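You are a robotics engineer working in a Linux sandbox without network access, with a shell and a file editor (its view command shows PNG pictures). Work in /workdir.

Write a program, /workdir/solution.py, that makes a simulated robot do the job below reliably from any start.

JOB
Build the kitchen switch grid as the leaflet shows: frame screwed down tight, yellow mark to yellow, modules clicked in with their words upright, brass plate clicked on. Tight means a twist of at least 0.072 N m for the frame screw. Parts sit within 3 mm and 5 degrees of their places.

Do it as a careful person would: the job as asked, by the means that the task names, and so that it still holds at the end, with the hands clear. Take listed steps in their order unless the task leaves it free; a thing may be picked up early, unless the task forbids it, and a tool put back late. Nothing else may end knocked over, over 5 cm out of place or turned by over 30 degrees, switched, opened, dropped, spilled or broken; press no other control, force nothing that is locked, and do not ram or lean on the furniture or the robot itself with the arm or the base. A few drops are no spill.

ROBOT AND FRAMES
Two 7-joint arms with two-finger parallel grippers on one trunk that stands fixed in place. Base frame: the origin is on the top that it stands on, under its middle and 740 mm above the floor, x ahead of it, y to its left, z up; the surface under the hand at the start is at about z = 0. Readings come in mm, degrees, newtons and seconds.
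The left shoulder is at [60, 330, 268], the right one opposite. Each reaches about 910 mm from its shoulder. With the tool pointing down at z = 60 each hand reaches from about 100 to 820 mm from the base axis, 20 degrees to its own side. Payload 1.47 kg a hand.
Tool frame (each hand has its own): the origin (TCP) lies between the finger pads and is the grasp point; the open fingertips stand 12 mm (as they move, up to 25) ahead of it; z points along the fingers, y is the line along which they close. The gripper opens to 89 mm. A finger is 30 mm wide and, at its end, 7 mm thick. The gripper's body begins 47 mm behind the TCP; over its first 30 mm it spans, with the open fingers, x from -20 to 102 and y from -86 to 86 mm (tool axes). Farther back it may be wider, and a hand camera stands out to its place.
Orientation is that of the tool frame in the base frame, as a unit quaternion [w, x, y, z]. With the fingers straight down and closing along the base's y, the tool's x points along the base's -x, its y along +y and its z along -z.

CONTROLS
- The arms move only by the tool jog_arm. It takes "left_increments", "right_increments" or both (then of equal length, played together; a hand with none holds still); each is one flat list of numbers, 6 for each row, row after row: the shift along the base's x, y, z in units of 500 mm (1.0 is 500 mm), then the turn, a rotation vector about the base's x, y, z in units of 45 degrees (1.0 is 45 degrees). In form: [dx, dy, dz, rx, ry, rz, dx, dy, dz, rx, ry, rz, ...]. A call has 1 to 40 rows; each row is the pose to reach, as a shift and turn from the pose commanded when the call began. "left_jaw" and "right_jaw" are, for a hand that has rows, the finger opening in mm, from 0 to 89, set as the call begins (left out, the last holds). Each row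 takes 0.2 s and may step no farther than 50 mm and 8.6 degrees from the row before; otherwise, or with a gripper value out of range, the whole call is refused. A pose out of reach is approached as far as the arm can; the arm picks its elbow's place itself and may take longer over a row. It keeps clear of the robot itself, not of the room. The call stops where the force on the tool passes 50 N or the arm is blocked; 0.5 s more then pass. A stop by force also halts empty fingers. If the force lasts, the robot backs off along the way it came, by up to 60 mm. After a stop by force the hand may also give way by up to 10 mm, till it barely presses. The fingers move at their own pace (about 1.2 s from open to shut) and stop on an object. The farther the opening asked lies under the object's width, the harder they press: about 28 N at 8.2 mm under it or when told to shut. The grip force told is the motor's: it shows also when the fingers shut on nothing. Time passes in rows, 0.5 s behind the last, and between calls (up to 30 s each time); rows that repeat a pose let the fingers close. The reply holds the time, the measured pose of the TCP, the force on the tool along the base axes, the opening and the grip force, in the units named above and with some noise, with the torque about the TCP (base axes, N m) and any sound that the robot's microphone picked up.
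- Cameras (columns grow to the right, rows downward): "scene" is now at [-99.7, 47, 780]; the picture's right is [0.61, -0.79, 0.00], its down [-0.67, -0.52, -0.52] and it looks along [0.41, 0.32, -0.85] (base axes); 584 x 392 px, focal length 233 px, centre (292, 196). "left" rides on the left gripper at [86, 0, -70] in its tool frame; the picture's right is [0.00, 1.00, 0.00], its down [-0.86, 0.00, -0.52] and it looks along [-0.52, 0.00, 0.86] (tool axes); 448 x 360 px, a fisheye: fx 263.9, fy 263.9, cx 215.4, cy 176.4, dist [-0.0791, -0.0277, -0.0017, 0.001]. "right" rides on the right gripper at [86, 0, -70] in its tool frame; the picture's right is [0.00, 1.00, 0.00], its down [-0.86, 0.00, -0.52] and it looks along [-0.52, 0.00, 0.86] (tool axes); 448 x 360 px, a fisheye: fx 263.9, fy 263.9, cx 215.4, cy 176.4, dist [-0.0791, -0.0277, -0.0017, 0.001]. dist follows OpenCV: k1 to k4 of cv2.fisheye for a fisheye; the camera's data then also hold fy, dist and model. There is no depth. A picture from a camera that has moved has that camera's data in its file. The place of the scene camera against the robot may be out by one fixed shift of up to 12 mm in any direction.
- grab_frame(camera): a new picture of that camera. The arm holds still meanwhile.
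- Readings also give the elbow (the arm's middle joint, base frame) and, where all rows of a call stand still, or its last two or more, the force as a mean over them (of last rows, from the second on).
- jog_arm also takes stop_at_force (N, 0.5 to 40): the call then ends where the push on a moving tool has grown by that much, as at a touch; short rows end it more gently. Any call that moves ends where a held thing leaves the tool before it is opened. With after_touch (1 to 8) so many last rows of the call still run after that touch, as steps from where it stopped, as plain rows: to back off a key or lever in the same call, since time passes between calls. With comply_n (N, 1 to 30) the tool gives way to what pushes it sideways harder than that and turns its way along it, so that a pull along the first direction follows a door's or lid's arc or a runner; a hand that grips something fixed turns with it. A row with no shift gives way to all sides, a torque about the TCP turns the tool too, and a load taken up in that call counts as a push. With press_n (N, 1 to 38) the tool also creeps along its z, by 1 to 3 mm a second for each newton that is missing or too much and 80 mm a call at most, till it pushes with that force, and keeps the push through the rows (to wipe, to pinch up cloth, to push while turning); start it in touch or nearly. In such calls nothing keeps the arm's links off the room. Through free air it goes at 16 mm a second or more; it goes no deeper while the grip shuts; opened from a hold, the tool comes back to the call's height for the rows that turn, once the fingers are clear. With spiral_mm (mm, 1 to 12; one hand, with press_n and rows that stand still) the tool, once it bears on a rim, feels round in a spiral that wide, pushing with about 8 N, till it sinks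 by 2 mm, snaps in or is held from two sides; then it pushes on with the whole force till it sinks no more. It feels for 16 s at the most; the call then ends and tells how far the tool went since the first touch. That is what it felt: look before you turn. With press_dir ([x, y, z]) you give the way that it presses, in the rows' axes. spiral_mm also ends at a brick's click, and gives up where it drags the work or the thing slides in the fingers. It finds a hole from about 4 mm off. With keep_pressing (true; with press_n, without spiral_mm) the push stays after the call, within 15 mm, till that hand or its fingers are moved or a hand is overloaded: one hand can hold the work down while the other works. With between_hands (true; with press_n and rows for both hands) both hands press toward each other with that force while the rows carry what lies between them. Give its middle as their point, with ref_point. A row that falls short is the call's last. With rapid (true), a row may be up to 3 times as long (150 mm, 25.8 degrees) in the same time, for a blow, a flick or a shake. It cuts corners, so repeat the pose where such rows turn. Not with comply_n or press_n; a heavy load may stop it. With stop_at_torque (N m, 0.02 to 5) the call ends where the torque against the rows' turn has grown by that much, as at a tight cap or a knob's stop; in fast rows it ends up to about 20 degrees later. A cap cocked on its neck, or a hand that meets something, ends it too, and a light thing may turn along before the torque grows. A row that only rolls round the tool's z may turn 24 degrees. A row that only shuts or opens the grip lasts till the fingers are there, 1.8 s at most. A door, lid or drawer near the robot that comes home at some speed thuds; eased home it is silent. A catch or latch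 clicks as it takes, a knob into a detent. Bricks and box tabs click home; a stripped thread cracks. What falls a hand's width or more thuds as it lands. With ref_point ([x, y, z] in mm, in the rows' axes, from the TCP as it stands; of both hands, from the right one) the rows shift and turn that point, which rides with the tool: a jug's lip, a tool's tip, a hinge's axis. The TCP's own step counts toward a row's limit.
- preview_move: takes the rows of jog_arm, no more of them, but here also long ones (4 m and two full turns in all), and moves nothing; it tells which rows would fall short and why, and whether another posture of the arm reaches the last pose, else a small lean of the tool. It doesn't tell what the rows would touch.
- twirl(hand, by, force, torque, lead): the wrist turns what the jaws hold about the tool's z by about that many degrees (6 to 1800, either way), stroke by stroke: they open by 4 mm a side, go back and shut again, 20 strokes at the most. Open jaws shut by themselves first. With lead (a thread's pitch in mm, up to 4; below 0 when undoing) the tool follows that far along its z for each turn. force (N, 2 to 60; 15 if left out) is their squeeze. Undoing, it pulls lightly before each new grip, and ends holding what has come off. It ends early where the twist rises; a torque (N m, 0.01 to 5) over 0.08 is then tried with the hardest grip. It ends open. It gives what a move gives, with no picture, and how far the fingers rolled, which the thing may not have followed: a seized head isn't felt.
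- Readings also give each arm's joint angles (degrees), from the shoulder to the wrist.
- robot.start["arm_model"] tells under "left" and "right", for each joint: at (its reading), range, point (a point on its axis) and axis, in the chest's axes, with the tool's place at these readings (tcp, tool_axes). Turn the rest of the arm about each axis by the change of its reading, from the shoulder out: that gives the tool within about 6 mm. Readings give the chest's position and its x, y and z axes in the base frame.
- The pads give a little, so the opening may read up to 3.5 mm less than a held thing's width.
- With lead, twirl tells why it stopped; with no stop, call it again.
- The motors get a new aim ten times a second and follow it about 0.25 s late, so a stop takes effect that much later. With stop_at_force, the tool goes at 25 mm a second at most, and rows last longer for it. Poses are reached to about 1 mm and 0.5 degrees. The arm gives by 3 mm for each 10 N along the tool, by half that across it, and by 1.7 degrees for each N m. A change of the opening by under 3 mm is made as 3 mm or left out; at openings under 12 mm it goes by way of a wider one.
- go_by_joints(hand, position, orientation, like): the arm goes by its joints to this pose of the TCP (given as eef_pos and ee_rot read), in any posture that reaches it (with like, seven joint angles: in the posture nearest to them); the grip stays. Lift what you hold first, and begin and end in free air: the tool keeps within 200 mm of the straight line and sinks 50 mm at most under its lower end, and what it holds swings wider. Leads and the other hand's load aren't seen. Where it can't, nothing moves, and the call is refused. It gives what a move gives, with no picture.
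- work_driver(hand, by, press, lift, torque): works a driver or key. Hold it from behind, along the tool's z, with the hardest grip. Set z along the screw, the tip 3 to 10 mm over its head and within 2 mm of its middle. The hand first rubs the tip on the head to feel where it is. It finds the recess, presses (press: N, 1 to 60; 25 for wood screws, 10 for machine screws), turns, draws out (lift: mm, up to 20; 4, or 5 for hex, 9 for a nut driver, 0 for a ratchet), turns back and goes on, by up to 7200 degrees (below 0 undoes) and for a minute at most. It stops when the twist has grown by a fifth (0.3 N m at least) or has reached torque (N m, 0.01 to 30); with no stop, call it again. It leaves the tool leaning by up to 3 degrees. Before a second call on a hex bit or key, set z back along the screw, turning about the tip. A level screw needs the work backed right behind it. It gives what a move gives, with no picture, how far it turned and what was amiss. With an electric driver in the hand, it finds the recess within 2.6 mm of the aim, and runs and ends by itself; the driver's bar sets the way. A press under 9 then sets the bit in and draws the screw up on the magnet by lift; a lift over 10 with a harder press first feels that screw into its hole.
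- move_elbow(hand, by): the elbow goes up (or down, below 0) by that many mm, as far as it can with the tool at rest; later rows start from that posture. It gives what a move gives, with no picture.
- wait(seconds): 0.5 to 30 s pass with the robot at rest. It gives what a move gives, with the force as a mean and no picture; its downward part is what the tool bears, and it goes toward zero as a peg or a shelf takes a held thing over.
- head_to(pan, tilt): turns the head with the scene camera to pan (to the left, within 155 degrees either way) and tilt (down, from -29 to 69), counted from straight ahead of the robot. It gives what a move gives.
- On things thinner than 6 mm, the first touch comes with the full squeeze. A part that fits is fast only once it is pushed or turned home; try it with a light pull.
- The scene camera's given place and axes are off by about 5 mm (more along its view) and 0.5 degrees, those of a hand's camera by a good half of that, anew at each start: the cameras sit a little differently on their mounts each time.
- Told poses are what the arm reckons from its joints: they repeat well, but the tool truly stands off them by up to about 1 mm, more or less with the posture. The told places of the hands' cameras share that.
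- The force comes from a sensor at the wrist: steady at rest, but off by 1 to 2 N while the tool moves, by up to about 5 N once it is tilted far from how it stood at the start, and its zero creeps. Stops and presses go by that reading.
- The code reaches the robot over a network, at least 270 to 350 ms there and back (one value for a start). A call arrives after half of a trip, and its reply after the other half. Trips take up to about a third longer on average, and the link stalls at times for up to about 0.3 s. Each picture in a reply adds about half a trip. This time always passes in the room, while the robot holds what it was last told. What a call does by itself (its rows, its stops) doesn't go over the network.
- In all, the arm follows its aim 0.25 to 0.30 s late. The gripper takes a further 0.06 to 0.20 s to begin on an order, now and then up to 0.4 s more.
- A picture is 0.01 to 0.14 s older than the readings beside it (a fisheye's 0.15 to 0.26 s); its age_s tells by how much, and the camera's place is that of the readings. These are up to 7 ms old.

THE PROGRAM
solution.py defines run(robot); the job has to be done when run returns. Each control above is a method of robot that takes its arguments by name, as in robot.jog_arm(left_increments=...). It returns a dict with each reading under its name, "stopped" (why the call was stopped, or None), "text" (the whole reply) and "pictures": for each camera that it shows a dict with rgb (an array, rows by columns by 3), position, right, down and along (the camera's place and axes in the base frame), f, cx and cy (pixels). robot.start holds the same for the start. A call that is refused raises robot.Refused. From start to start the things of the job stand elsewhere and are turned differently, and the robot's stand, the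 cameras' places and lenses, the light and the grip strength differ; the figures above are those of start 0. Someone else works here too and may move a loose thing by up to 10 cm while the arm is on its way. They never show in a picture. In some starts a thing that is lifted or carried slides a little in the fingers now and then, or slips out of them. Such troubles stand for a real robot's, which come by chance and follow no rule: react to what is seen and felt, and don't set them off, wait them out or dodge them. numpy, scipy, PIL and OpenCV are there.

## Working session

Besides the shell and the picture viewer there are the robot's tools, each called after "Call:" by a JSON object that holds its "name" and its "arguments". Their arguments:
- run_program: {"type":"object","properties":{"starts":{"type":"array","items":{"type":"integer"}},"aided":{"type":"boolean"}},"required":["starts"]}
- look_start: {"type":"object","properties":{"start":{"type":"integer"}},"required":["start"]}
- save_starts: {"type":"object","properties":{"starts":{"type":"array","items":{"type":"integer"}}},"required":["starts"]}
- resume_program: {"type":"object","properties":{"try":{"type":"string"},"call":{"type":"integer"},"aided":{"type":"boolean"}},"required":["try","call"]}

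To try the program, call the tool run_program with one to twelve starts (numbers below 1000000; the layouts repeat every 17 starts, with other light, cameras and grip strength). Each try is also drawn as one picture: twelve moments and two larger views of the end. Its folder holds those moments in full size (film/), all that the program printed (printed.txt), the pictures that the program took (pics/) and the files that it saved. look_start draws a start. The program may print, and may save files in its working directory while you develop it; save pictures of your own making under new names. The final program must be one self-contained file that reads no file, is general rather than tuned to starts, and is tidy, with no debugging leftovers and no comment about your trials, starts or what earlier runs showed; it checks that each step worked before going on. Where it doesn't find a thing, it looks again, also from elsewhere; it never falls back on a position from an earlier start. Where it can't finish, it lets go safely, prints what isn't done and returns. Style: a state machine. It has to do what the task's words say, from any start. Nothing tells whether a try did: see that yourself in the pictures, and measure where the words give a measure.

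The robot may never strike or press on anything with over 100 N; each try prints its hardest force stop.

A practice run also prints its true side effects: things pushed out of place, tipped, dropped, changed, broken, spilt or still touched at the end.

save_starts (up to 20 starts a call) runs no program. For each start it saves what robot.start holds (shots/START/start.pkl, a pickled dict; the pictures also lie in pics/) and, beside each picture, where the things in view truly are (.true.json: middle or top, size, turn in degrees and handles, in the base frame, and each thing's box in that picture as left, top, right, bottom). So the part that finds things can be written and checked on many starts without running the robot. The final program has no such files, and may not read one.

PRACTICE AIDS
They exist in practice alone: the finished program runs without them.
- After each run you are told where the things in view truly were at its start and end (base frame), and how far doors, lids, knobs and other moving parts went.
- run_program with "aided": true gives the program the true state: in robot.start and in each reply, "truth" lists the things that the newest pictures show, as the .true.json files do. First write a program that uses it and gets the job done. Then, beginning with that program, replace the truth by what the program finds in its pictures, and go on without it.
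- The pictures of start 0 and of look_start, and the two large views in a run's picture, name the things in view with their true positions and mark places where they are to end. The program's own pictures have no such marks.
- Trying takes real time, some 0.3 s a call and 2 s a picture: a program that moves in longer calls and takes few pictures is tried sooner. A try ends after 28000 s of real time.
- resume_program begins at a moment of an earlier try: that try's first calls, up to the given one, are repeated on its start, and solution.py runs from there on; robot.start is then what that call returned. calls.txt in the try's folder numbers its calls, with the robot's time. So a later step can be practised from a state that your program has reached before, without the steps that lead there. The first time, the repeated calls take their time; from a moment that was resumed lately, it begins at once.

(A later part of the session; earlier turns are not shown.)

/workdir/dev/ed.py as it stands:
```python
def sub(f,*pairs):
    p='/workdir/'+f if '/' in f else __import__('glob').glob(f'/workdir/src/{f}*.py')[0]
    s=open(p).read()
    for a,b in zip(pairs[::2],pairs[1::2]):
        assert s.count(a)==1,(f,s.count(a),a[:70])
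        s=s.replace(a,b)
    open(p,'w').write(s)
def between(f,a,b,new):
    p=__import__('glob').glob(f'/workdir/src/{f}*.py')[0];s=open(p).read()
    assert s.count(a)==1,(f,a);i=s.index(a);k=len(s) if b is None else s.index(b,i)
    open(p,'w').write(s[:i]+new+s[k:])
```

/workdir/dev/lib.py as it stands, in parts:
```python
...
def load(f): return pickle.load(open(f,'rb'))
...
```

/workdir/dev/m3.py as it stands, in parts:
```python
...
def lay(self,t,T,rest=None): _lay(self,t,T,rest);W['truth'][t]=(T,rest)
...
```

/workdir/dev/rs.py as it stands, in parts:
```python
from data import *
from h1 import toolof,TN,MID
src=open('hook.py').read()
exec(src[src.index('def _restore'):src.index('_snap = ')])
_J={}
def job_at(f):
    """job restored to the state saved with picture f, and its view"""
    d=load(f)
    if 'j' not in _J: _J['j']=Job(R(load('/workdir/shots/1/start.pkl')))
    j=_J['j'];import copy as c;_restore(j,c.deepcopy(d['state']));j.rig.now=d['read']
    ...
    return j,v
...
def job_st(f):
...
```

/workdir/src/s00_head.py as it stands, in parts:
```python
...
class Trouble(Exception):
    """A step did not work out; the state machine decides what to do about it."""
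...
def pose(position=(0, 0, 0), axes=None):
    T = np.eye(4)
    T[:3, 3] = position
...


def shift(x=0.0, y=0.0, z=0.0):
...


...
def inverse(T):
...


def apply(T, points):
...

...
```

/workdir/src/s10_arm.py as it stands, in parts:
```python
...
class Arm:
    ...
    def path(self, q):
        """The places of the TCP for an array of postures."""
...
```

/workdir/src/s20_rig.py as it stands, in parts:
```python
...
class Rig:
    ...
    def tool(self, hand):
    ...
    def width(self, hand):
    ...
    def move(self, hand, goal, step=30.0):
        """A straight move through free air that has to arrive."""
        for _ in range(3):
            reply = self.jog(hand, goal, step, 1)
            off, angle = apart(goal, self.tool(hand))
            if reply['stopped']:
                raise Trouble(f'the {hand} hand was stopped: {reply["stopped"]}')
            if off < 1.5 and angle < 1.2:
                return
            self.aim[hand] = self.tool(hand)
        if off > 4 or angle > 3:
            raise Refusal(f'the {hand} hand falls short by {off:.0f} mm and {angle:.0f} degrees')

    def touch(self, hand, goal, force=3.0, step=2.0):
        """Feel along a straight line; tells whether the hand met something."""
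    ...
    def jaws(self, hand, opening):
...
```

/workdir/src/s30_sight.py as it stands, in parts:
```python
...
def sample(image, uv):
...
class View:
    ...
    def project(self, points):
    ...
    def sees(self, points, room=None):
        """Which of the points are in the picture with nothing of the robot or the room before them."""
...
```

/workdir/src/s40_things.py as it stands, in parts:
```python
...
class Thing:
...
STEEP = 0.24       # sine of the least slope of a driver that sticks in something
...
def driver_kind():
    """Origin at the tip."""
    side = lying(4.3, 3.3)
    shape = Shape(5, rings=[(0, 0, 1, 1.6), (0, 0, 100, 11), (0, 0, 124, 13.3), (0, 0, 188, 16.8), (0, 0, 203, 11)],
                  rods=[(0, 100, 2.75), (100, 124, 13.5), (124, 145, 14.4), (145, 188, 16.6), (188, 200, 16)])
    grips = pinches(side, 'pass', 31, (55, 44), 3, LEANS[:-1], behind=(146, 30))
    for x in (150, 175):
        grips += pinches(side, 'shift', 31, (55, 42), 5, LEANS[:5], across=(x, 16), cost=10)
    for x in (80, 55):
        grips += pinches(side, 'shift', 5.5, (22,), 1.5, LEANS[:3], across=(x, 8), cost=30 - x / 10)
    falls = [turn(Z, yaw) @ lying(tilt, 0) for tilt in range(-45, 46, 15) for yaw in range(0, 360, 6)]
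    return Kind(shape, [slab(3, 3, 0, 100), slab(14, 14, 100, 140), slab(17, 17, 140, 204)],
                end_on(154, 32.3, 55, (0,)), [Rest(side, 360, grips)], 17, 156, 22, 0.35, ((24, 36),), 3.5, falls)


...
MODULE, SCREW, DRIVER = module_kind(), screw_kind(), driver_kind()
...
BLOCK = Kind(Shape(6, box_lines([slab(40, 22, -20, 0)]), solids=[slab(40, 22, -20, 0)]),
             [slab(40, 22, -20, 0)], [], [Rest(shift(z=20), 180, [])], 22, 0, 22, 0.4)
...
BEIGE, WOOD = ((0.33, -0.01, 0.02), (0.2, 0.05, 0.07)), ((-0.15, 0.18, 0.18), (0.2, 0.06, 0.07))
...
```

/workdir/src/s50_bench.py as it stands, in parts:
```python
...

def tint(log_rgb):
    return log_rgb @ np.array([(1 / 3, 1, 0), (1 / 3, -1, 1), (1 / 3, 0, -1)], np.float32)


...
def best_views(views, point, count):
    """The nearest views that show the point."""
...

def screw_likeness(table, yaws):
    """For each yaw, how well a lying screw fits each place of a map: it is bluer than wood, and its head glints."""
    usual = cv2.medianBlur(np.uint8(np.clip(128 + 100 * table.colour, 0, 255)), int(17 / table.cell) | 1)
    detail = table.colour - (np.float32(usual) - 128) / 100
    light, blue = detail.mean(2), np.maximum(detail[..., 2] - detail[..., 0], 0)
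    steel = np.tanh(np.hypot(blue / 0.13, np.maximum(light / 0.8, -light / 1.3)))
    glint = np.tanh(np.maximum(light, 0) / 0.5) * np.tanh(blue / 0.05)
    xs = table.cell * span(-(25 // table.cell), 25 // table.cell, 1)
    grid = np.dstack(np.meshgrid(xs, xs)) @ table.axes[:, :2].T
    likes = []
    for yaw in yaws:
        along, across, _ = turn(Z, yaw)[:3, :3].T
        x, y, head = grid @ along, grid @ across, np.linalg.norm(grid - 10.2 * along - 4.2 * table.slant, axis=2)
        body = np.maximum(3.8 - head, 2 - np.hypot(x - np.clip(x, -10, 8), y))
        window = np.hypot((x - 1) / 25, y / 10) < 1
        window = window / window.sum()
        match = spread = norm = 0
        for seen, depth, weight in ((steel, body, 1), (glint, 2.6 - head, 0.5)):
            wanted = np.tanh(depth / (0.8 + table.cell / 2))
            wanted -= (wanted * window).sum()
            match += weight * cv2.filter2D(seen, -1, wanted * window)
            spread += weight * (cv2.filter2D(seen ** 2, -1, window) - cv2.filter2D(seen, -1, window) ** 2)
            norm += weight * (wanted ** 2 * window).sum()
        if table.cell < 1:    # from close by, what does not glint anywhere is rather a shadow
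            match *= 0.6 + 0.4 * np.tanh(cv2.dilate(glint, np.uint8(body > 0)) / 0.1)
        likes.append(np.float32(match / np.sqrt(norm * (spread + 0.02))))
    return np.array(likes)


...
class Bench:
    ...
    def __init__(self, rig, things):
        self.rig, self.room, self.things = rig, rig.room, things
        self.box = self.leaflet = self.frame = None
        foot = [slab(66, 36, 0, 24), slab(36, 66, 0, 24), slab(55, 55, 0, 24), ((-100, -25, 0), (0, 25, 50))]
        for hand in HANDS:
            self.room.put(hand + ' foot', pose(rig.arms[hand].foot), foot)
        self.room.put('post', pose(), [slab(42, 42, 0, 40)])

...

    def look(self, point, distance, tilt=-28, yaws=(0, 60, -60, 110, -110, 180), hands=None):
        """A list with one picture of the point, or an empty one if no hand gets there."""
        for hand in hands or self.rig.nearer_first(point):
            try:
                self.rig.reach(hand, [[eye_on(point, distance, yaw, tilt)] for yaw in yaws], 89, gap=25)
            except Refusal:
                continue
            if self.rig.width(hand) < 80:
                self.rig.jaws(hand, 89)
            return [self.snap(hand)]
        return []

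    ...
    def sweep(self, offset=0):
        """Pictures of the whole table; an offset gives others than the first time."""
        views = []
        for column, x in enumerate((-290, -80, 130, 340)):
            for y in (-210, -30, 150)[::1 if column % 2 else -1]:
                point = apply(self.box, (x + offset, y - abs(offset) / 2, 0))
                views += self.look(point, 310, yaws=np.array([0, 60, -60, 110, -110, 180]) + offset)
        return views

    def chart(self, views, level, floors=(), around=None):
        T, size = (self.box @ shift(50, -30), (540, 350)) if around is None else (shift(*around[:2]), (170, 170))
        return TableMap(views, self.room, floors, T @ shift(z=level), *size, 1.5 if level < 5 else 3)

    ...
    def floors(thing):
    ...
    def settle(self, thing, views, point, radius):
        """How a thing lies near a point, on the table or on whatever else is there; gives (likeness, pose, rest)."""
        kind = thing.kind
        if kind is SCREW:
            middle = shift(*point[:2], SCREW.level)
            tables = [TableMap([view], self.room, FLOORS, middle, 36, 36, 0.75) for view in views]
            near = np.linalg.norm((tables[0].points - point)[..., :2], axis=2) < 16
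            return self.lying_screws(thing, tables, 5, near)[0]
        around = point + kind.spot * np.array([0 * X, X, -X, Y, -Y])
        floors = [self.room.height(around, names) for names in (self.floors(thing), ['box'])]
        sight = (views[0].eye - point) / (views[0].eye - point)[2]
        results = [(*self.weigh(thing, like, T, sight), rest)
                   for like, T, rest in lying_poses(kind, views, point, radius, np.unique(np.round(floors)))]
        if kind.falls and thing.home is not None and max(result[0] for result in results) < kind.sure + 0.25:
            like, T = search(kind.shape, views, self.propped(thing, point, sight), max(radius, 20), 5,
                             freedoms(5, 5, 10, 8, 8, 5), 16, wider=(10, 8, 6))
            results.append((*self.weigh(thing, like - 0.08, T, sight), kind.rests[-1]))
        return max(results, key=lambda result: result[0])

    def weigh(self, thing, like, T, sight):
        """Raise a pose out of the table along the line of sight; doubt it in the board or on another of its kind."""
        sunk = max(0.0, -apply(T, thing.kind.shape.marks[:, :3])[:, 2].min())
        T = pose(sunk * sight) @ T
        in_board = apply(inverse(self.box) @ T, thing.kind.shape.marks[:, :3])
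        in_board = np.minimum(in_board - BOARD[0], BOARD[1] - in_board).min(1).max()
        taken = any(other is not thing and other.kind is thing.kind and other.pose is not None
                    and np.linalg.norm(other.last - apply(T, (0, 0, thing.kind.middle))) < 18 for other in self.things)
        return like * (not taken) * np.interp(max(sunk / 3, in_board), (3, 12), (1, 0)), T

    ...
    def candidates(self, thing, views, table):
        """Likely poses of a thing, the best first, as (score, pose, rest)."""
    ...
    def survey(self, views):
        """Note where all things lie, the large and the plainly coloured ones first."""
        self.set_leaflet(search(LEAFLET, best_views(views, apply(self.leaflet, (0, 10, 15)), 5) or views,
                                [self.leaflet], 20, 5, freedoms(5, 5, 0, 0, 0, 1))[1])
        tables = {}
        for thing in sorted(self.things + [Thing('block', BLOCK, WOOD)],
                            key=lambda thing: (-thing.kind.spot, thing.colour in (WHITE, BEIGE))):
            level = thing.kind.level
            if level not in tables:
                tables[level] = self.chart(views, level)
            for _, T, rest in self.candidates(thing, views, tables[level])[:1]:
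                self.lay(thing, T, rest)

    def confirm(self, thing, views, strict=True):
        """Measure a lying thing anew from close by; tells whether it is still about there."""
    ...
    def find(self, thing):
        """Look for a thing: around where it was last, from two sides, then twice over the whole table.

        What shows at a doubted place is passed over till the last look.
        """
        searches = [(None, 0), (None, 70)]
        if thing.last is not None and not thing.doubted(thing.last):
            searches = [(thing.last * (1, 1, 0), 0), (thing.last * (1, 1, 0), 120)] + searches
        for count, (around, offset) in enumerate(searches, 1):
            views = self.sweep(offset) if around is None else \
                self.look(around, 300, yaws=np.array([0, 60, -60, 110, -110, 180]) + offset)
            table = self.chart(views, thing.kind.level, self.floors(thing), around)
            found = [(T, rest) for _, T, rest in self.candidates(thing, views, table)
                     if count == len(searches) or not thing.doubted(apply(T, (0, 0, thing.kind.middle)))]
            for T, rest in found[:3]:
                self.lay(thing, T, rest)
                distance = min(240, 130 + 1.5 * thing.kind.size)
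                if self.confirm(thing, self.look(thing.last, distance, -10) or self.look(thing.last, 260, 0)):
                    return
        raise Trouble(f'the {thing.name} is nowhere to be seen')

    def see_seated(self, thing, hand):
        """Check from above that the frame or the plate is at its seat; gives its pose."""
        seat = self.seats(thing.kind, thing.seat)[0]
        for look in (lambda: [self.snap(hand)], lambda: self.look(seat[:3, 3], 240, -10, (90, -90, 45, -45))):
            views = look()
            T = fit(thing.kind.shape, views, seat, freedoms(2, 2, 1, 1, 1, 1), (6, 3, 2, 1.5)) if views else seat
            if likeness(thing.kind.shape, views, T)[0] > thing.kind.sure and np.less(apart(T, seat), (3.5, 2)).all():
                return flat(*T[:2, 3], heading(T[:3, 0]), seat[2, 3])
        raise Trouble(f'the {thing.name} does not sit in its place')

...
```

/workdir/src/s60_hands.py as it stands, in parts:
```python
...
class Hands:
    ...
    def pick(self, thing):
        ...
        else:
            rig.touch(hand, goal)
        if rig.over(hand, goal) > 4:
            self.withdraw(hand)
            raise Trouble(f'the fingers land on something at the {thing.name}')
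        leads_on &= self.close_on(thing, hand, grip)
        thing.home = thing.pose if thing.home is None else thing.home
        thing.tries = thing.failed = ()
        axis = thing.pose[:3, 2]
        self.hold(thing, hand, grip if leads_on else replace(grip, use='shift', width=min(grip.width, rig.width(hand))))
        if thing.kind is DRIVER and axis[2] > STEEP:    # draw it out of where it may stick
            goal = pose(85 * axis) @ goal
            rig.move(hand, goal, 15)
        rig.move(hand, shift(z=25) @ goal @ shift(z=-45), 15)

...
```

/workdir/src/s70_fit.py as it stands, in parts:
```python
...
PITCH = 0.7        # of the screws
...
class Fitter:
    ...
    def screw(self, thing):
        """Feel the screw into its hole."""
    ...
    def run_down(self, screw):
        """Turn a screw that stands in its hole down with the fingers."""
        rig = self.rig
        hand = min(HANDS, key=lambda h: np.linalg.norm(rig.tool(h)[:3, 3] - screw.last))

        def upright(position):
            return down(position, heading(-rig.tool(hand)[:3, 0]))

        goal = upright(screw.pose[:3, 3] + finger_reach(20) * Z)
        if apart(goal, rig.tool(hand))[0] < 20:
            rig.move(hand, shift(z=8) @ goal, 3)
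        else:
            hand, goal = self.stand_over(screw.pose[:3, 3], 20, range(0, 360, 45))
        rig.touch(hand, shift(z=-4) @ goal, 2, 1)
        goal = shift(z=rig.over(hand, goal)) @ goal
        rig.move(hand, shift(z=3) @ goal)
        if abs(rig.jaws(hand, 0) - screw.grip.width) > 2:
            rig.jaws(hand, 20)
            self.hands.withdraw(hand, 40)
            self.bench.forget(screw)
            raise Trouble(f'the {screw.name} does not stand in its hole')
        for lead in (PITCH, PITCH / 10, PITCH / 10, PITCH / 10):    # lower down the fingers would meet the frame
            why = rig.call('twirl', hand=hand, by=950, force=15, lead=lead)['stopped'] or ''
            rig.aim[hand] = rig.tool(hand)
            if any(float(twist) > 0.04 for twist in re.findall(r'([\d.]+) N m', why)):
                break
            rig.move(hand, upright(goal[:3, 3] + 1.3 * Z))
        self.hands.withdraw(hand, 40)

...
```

View /workdir/dev/a.png

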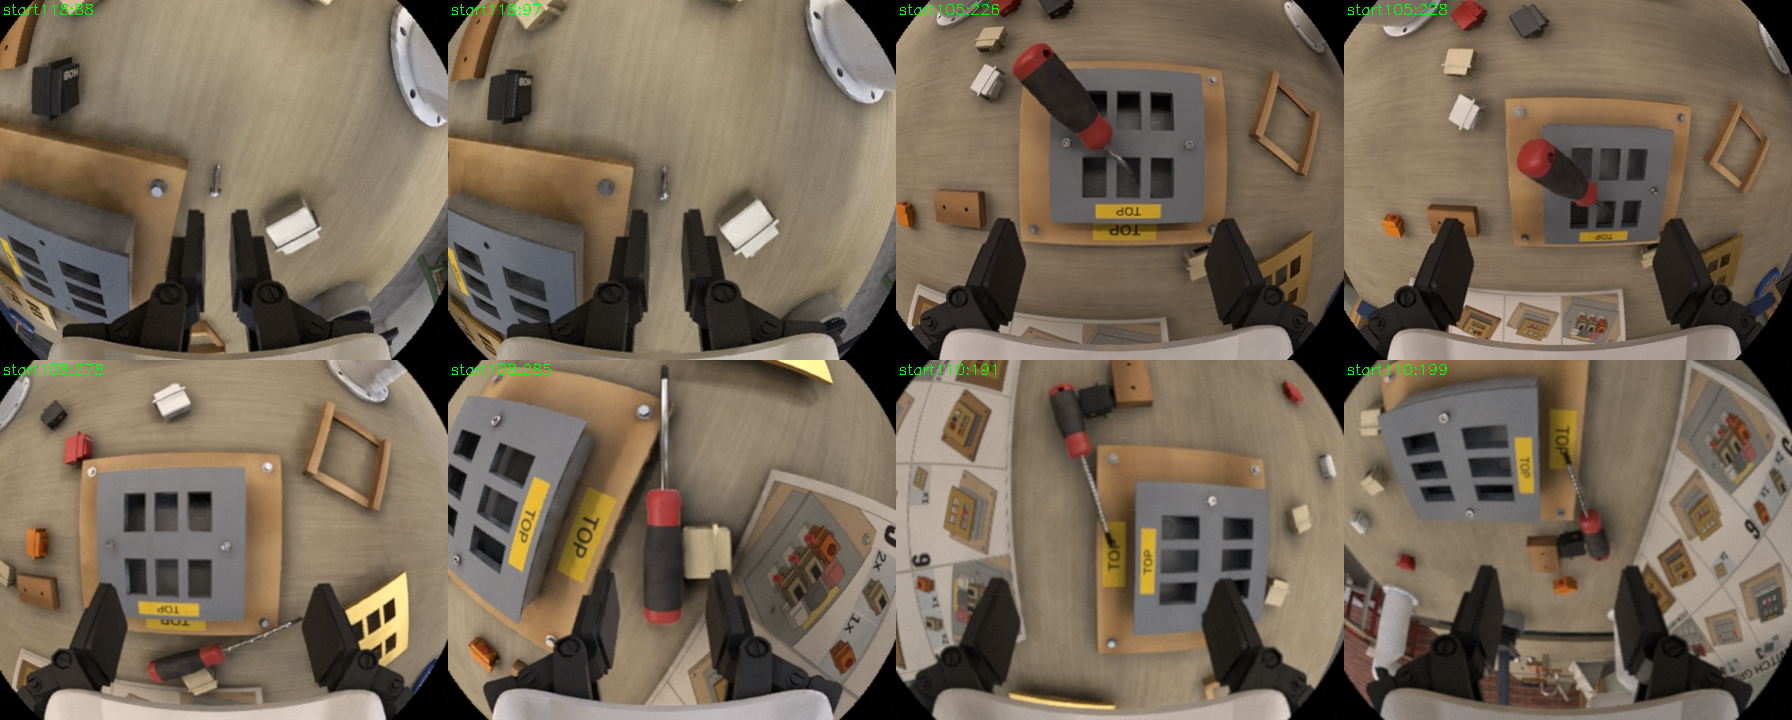

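```bash
cd /workdir && pkill -f m3.py; cat > dev/e50.py <<'EOF'
import sys; sys.path.insert(0,'/workdir/dev')
from ed import *
sub('s70',"""        for lead in (PITCH, PITCH / 10, PITCH / 10, PITCH / 10):    # lower down the fingers would meet the frame
""","""        screw.done = True    # wherever the fingers leave off, the driver takes over
        for lead in (PITCH, PITCH / 10, PITCH / 10, PITCH / 10):    # lower down the fingers would meet the frame
""","""            if any(float(twist) > 0.04 for twist in re.findall(r'([\\d.]+) N m', why)):
                break
            rig.move(hand, upright(goal[:3, 3] + 1.3 * Z))
""","""            if rig.width(hand) < 4 or any(float(twist) > 0.04 for twist in re.findall(r'([\\d.]+) N m', why)):
                break
            rig.move(hand, upright(goal[:3, 3] + 1.3 * Z))
        rig.jaws(hand, 20)
""")
sub('s20',"""            if reply['stopped']:
                raise Trouble(f'the {hand} hand was stopped: {reply["stopped"]}')
""","""            if reply['stopped'] and not ('left the tool' in reply['stopped'] and self.load[hand] is None):
                raise Trouble(f'the {hand} hand was stopped: {reply["stopped"]}')
""")
sub('s60',"""        axis = thing.pose[:3, 2]
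""","""        axis, tip = thing.pose[:3, 2], apply(inverse(self.bench.box), thing.pose[:3, 3])
""","""        if thing.kind is DRIVER and axis[2] > STEEP:    # draw it out of where it may stick
            goal = pose(85 * axis) @ goal
            rig.move(hand, goal, 15)
""","""        if thing.kind is DRIVER and axis[2] > STEEP and np.abs(tip[:2]).max() < 70:    # it may stick in a window
            rig.touch(hand, pose(85 * axis) @ goal, 15, 5)
            goal = rig.tool(hand)
""")
sub('s40',"for tilt in range(-45, 46, 15) for yaw","for tilt in range(-45, 76, 15) for yaw")
sub('s50',"""def screw_likeness(table, yaws):
""","""def red_ends(views, T):
    \"\"\"From 0 to 1: how clearly the driver's handle shows red at an end and not in its middle.\"\"\"
    points = apply(T, np.outer([108, 116, 150, 165, 194, 199], Z))
    reds = [tint(np.log(sample(view.image, view.project(points))))[:, 1].reshape(3, 2).mean(1)
            for view in views if view.sees(points).all()]
    return np.interp(max((max(red[::2]) - red[1] for red in reds), default=1), (0.15, 0.35), (0, 1))


def screw_likeness(table, yaws):
""","""            results.append((*self.weigh(thing, like - 0.08, T, sight), kind.rests[-1]))
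""","""            results.append((*self.weigh(thing, views, like - 0.08, T, sight), kind.rests[-1]))
""","""        results = [(*self.weigh(thing, like, T, sight), rest)
""","""        results = [(*self.weigh(thing, views, like, T, sight), rest)
""","""    def weigh(self, thing, like, T, sight):
        \"\"\"Raise a pose out of the table along the line of sight; doubt it in the board or on another of its kind.\"\"\"
""","""    def weigh(self, thing, views, like, T, sight):
        \"\"\"Raise a pose out of the table along the line of sight; doubt it in the board or on another of its kind.\"\"\"
        if thing.kind is DRIVER:
            like *= 0.3 + 0.7 * red_ends(views, T)
""","""        self.box = self.leaflet = self.frame = None
""","""        self.box = self.leaflet = self.frame = None
        self.block = Thing('block', BLOCK, WOOD)
""","""        for thing in sorted(self.things + [Thing('block', BLOCK, WOOD)],
""","""        for thing in sorted(self.things + [self.block],
""","""shift(*around[:2]), (170, 170))""","""shift(*around[:2]), (size, size))""",
"""    def chart(self, views, level, floors=(), around=None):
        T, size = """,
"""    def chart(self, views, level, floors=(), around=None, size=170):
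        T, halves = ""","""T @ shift(z=level), *size, 1.5""","""T @ shift(z=level), *halves, 1.5""",
"""            views = self.sweep(offset) if around is None else \\
                self.look(around, 300, yaws=np.array([0, 60, -60, 110, -110, 180]) + offset)
            table = self.chart(views, thing.kind.level, self.floors(thing), around)
""","""            views = self.sweep(offset) if around is None else self.look(around, 300 + more, yaws=LOOKS + offset)
            table = self.chart(views, thing.kind.level, self.floors(thing), around, 170 + more)
""","""        searches = [(None, 0), (None, 70)]
""","""        searches, more = [(None, 0), (None, 70)], 80 * (thing.kind is DRIVER)    # it falls far, or stands up high
""","""                if self.confirm(thing, self.look(thing.last, distance, -10) or self.look(thing.last, 260, 0)):
                    return
""","""                close = self.look(thing.last, distance, -10) or self.look(thing.last, 260, 0)
                if self.confirm(thing, close):
                    self.review(thing, close + best_views(views, thing.last, 1))
                    return
""","""    def see_seated(self, thing, hand):
""","""    def review(self, fallen, views):
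        \"\"\"Note anew how the small things lie that a fallen one may have knocked.\"\"\"
        for thing in self.things + [self.block]:
            if thing is not fallen and thing.kind in (MODULE, BLOCK) and thing.rest and thing.pose is not None \\
                    and np.linalg.norm(thing.last - fallen.last) < 60 + fallen.kind.size:
                known = thing.pose, thing.rest
                if not self.confirm(thing, views):
                    found = self.candidates(thing, views, self.chart(views, thing.kind.level, (), thing.last, 100))
                    self.lay(thing, *(found[0][1:] if found else known))

    def see_seated(self, thing, hand):
""","yaws=(0, 60, -60, 110, -110, 180), hands","yaws=LOOKS, hands","yaws=np.array([0, 60, -60, 110, -110, 180]) + offset)\n        return views","yaws=LOOKS + offset)\n        return views",
"""def tint(log_rgb):
""","""LOOKS = np.array([0, 60, -60, 110, -110, 180])    # the headings from which a hand looks at the table


def tint(log_rgb):
""")
EOF
python3 dev/e50.py && awk 'length>120{print FILENAME":"FNR": "$0}' src/*.py; cat > dev/q32.py <<'EOF'
from rs import *
import time
# colour contrast of the driver's ends where it is known to lie
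for f in sorted(glob.glob('/workdir/runs/0[345][078]*/v*_pick_screwdriver.pkl')):
    j,v=job_at(f);t=j.thing
    points=apply(t.pose,np.outer([108,116,150,165,194,199],Z));r=tint(np.log(sample(v.image,v.project(points))))[:,1].reshape(3,2).mean(1)
    print(f.split('/')[3][:3]+'_'+f.split('start')[1][:9],v.sees(points).all(),(r[::2]-r[1]).round(2),end=' | ')
EOF
cd dev && python3 q32.py
```

```text
037_56/v0312_ True [0.63 0.  ] | 037_56/v0333_ True [ 0.71 -0.01] | 037_56/v0337_ True [0.63 0.62] | 037_56/v0357_ True [0.75 0.01] | 037_56/v0400_ True [ 0.65 -0.  ] | 037_56/v0422_ True [0.67 0.05] | 037_56/v0443_ True [0.71 0.  ] | 037_59/v0383_ True [0.7  0.44] | 037_59/v0404_ True [0.66 0.08] | 037_59/v0426_ True [0.68 0.03] | 037_66/v0378_ True [0.65 0.08] | 037_66/v0398_ True [0.72 0.02] | 037_66/v0670_ True [-0.03 -0.04] | 038_100/v0145 True [0.61 0.  ] | 038_101/v0194 True [ 0.7  -0.02] | 038_102/v0156 True [0.61 0.05] | 038_103/v0165 True [ 0.7 -0. ] | 038_104/v0147 True [0.67 0.02] | 038_104/v0163 True [0.64 0.07] | 038_105/v0152 True [0.75 0.01] | 038_107/v0182 True [0.65 0.03] | 038_108/v0146 True [0.64 0.01] | 038_109/v0155 True [0.68 0.05] | 040_85/v0189_ True [0.63 0.04] | 040_85/v0205_ True [0.69 0.  ] | 040_87/v0196_ True [0.64 0.03] | 040_88/v0177_ True [0.68 0.01] | 040_95/v0170_ True [0.71 0.12] | 047_110/v0167 True [0.72 0.53] | 050_105/v0172 True [0.75 0.  ] | 050_105/v0204 True [0.67 0.29] | 050_106/v0176 True [0.64 0.14] | 050_106/v0200 True [0.75 0.01] | 050_106/v0240 True [ 0.42 -0.37] | 050_106/v0285 True [0.7  0.22] | 050_106/v0344 True [0.49 0.73] | 050_108/v0219 True [0.64 0.  ] | 050_108/v0249 True [0.72 0.59] | 050_108/v0253 True [0.74 0.02] | 050_108/v0285 True [0.74 0.49] | 050_108/v0293 True [0.72 0.58] | 050_108/v0308 True [0.79 0.2 ] | 050_108/v0362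 True [0.45 0.71] | 050_108/v0378 True [0.76 0.2 ] | 050_108/v0433 True [0.73 0.49] | 050_110/v0167 True [0.66 0.41] | 050_110/v0199 True [-0.08 -0.05] | 050_110/v0332 True [0.66 0.29] | 050_110/v0357 True [0.64 0.72] | 050_110/v0373 True [0.77 0.13] | 050_112/v0181 True [0.7  0.27] | 050_112/v0203 True [0.68 0.18] | 050_112/v0223 True [ 0.79 -0.  ] | 050_112/v0238 True [0.73 0.33] | 
```

```bash
cd /workdir; ls; wc -l src/*.py; cat dev/build.sh; ls runs | tail -20
```

```text
__pycache__
bak
dev
old
pics
runs
shots
solution.py
src
src_before_031
start0
sv
    97 src/s00_head.py
   122 src/s10_arm.py
   343 src/s20_rig.py
   284 src/s30_sight.py
   242 src/s40_things.py
   424 src/s50_bench.py
   334 src/s60_hands.py
   202 src/s70_fit.py
   198 src/s80_job.py
  2246 total
#!/bin/bash
# build.sh [dev|final] [state.st STATE]
cd /workdir
if [ "$1" = final ]; then cat src/s*.py > solution.py; else cat src/s*.py dev/hook.py > solution.py; fi
if [ -n "$2" ]; then python3 - "$2" "$3" <<'PY'
import sys,pickle,base64
s=open('solution.py').read();b=base64.b64encode(pickle.dumps((pickle.load(open(sys.argv[1],'rb')),sys.argv[2]))).decode()
open('solution.py','w').write(s.replace('_RESUME = None',f'_RESUME = "{b}"'))
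PY
fi
python3 -m py_compile solution.py && wc -l solution.py
045_start93
046_start110
046_start111
046_start112
046_start113
046_start114
046_start115
046_start116
046_start117
046_start118
046_start119
047_start110
048_start110
049_start110
050_start105
050_start106
050_start108
050_start110
050_start112
050_start118
```

```bash
cd /workdir; cat src/s00_head.py src/s10_arm.py
```

```text
"""Builds the kitchen switch grid: frame, two screws, six modules, brass plate.

Screws, modules and the driver lie on their sides, so one hand picks each up and hands it
to the other, which takes it end-on and fits it from above.  Lengths are in mm, angles in
degrees.  The box frame has x along a row of modules and y toward the yellow mark.
"""
import contextlib
import copy
import itertools
import re
from dataclasses import dataclass, replace
from enum import Enum, auto

import cv2
import numpy as np
from scipy.spatial.transform import Rotation

HANDS = ('left', 'right')
OTHER = {'left': 'right', 'right': 'left'}
X, Y, Z = np.eye(3)


class Trouble(Exception):
    """A step did not work out; the state machine decides what to do about it."""


class Refusal(Trouble):
    """A move cannot be made, though another one might."""


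class Askew(Trouble):
    """A thing lies so badly in the fingers that it has to be taken anew."""


class HemmedIn(Trouble):
    """A thing lies where the fingers cannot get round it."""


# ---------------------------------------------------------------- poses (4 x 4 matrices)

def unit(v):
    v = np.asarray(v, float)
    return v / (np.linalg.norm(v, axis=-1, keepdims=True) + 1e-12)


def pose(position=(0, 0, 0), axes=None):
    T = np.eye(4)
    T[:3, 3] = position
    if axes is not None:
        T[:3, :3] = axes
    return T


def shift(x=0.0, y=0.0, z=0.0):
    return pose((x, y, z))


def turn(axis, degrees):
    return pose(axes=cv2.Rodrigues(unit(axis) * np.radians(degrees))[0])


def flat(x, y, yaw, z=0.0):
    return shift(x, y, z) @ turn(Z, yaw)


def inverse(T):
    return pose(-T[:3, :3].T @ T[:3, 3], T[:3, :3].T)


def apply(T, points):
    return np.asarray(points, float) @ T[:3, :3].T + T[:3, 3]


def heading(v):
    return float(np.degrees(np.arctan2(v[1], v[0])))


def wrap(degrees, period=360.0):
    return (degrees + period / 2) % period - period / 2


def turn_between(A, B):
    """Rotation vector in degrees, about the base axes, that takes pose A to pose B."""
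    return np.degrees(Rotation.from_matrix(B[:3, :3] @ A[:3, :3].T).as_rotvec())


def apart(A, B):
    return np.linalg.norm(A[:3, 3] - B[:3, 3]), np.linalg.norm(turn_between(A, B))


def down(position, yaw, tilt=0.0):
    """Tool pointing down with its camera looking along yaw; tilt leans the fingers that way."""
    return flat(*position[:2], yaw, position[2]) @ turn(Y, 180 - tilt)


def span(low, high, step):
    return np.arange(low, high + step / 2, step)


# ---------------------------------------------------------------- the robot's own shape

def chain(link, a, b, radius, count):
    return [(link, *p, radius) for p in np.linspace(a, b, count)]


# Balls (link, x, y, z, radius) that fill the right arm standing straight up; the left mirrors it.
ARM_BALLS = np.array(
    chain(0, (0, 0, 20), (0, 0, 140), 50, 4) + chain(1, (0, 0, 185), (0, 0, 268), 50, 3)
    + chain(2, (0, 72, 268), (0, 80, 385), 48, 4) + chain(2, (0, 40, 385), (0, 0, 385), 46, 2)
    + chain(2, (0, 0, 425), (0, 0, 465), 46, 2) + chain(3, (5, 0, 505), (52, 0, 561), 46, 3)
    + chain(4, (52, -68, 561), (-25, -72, 695), 46, 4) + chain(4, (-25, -35, 695), (-25, 0, 700), 43, 2)
    + chain(5, (-25, 0, 745), (-25, 0, 785), 42, 2) + chain(5, (-25, -35, 825), (-25, -62, 903), 36, 3)
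    + chain(6, (-25, -5, 903), (-60, 10, 903), 42, 2) + chain(6, (-101, 0, 890), (-101, 0, 980), 42, 4))
CAMERA = pose((86.3, 0, -69.9), np.transpose([(0, 1, 0), (-0.8557, 0, -0.5175), (-0.5175, 0, 0.8557)]))


def camera_pose(picture):
    axes = np.transpose([picture[axis] for axis in ('right', 'down', 'along')])
    return pose(picture['position'], Rotation.from_matrix(axes).as_matrix())


def finger_reach(opening):
    """How far the fingertips stand ahead of the TCP."""
    return float(np.interp(opening, (0, 20, 34, 45, 60, 75, 89), (23.6, 24.4, 24, 22.8, 20.2, 16.5, 11.4)))


def hand_balls(opening):
    """Balls (x, y, z, radius) in the tool frame that fill the gripper and its camera."""
    tip, half = finger_reach(opening), opening / 2
    balls = [(0, y, z, r) for y, z, r in ((0, -135, 42), (-18, -112, 38), (18, -112, 38), (0, -75, 26),
                                          (-32, -78, 26), (32, -78, 26))]
    balls += [(86, 0, -70, 21), (70, 0, -100, 14), (50, 0, -125, 14)]
    for side in (-1, 1):
        balls += [(x, side * (half + 3.5), tip - 3.5, 3.5) for x in (-11.5, -6, 0, 6, 11.5)]
        balls += [(x, side * (half + 5.5), tip - z, 5.5) for x in (-9.5, 0, 9.5) for z in (14, 25, 36)]
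        balls += [(x, side * (half + out), tip - z, 12) for x in (-6, 6)
                  for out, z in ((14, 50), (28, 60), (26 - half / 4, 80))]
    return np.array(balls, float)


POST_BALLS = np.array([(0, 0, 20, 52), (0, 0, 60, 40), (45, 0, 95, 28), (10, 0, 100, 32)]
                      + [(*p, 24) for p in np.linspace((0, 0, 130), (-150, 0, 760), 20)], float)


class Arm:
    """Kinematics of one arm, for many postures at once."""

    def __init__(self, model, chest):
        self.limits = np.array(model['range'], float)
        self.points = np.array(model['point']) + chest
        self.axes = unit(model['axis'])
        self.tool = pose(np.array(model['tcp']) + chest,
                         Rotation.from_matrix(np.transpose(model['tool_axes'])).as_matrix())
        upright = self.links(-np.array([model['at']], float))[0]
        self.points = np.array([apply(T, p) for T, p in zip(upright, self.points)])
        self.axes = np.array([T[:3, :3] @ a for T, a in zip(upright, self.axes)])
        self.tool = upright[7] @ self.tool
        self.foot = self.points[0] * (1, 1, 0)
        self.sense = np.sign(self.axes.sum(1))

    def links(self, q):
        """Motion of the foot and the seven links away from the upright posture."""
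        a = np.radians(q)[..., None, None]
        K = np.cross(np.eye(3), self.axes[:, None, :])
        R = np.eye(3) + np.sin(a) * K + (1 - np.cos(a)) * (K @ K)
        T = np.tile(np.eye(4), (len(q), 8, 1, 1))
        T[:, 1:, :3, :3] = R
        T[:, 1:, :3, 3] = self.points - np.einsum('njab,jb->nja', R, self.points)
        for j in range(2, 8):
            T[:, j] = T[:, j - 1] @ T[:, j]
        return T

    def tcp(self, q):
        return self.links(np.array([q], float))[0, 7] @ self.tool

    def path(self, q):
        """The places of the TCP for an array of postures."""
        return (self.links(q.reshape(-1, 7))[:, 7] @ self.tool)[:, :3, 3].reshape(*q.shape[:-1], 3)

    def solve(self, goals, start=None, swing=0.0):
        """Joint angles for the tool poses, and which of them are reached within the limits."""
        goals = np.asarray(goals)
        if start is None:
            out = goals[:, :3, 3] - 200 * goals[:, :3, 2] - self.foot
            q = np.tile([0, -15, swing, 130, 0, 65, 0.0], (len(goals), 1))
            q[:, 0] = np.degrees(np.arctan2(out[:, 1], out[:, 0])) * self.sense[0] - 0.8 * swing
            now = self.links(q)[:, 7] @ self.tool
            x = np.einsum('nab,na->nb', now[:, :3, :3], goals[:, :3, 0])
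            q[:, 6] = np.degrees(np.arctan2(x[:, 1], x[:, 0])) * self.sense[6]
        else:
            q = np.array(np.broadcast_to(start, (len(goals), 7)), float)
        for _ in range(22):
            T = self.links(q)
            now = T[:, 7] @ self.tool
            axes = np.einsum('njab,jb->nja', T[:, :7, :3, :3], self.axes)
            points = np.einsum('njab,jb->nja', T[:, :7, :3, :3], self.points) + T[:, :7, :3, 3]
            twist = Rotation.from_matrix(goals[:, :3, :3] @ now[:, :3, :3].transpose(0, 2, 1)).as_rotvec()
            error = np.c_[goals[:, :3, 3] - now[:, :3, 3], 200 * twist]
            J = np.concatenate([np.cross(axes, now[:, None, :3, 3] - points), 200 * axes], 2)
            J[:, 2] = 0
            step = J @ np.linalg.solve(J.transpose(0, 2, 1) @ J + 60 * np.eye(6), error[..., None])
            step = np.degrees(step[..., 0])
            q += step / np.maximum(1, np.abs(step).max(1, keepdims=True) / 25)
            q[:, 1::2] = np.clip(q[:, 1::2], self.limits[1::2, 0] + (3, 28, 3), self.limits[1::2, 1] - 3)
        if start is None:
            q[:, ::2] = wrap(q[:, ::2])
        return q, (np.linalg.norm(error, axis=1) < 0.7) & (np.abs(q[:, ::2]) < 168).all(1)

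    def balls(self, q, opening, load=None):
        """Centres, radii and link numbers of the balls of arm, gripper (7) and load (8)."""
        T = self.links(np.atleast_2d(q))
        hand = hand_balls(opening)
        link = np.r_[ARM_BALLS[:, 0], [7] * len(hand)]
        if load is not None:
            hand, link = np.r_[hand, load], np.r_[link, [8] * len(load)]
        centres = np.r_[ARM_BALLS[:, 1:4] * (1, self.sense[0], 1) + self.foot, apply(self.tool, hand[:, :3])]
        T = T[:, np.minimum(link, 7).astype(int)]
        centres = np.einsum('nkab,kb->nka', T[..., :3, :3], centres) + T[..., :3, 3]
        return centres, np.r_[ARM_BALLS[:, 4], hand[:, 3]], link
```

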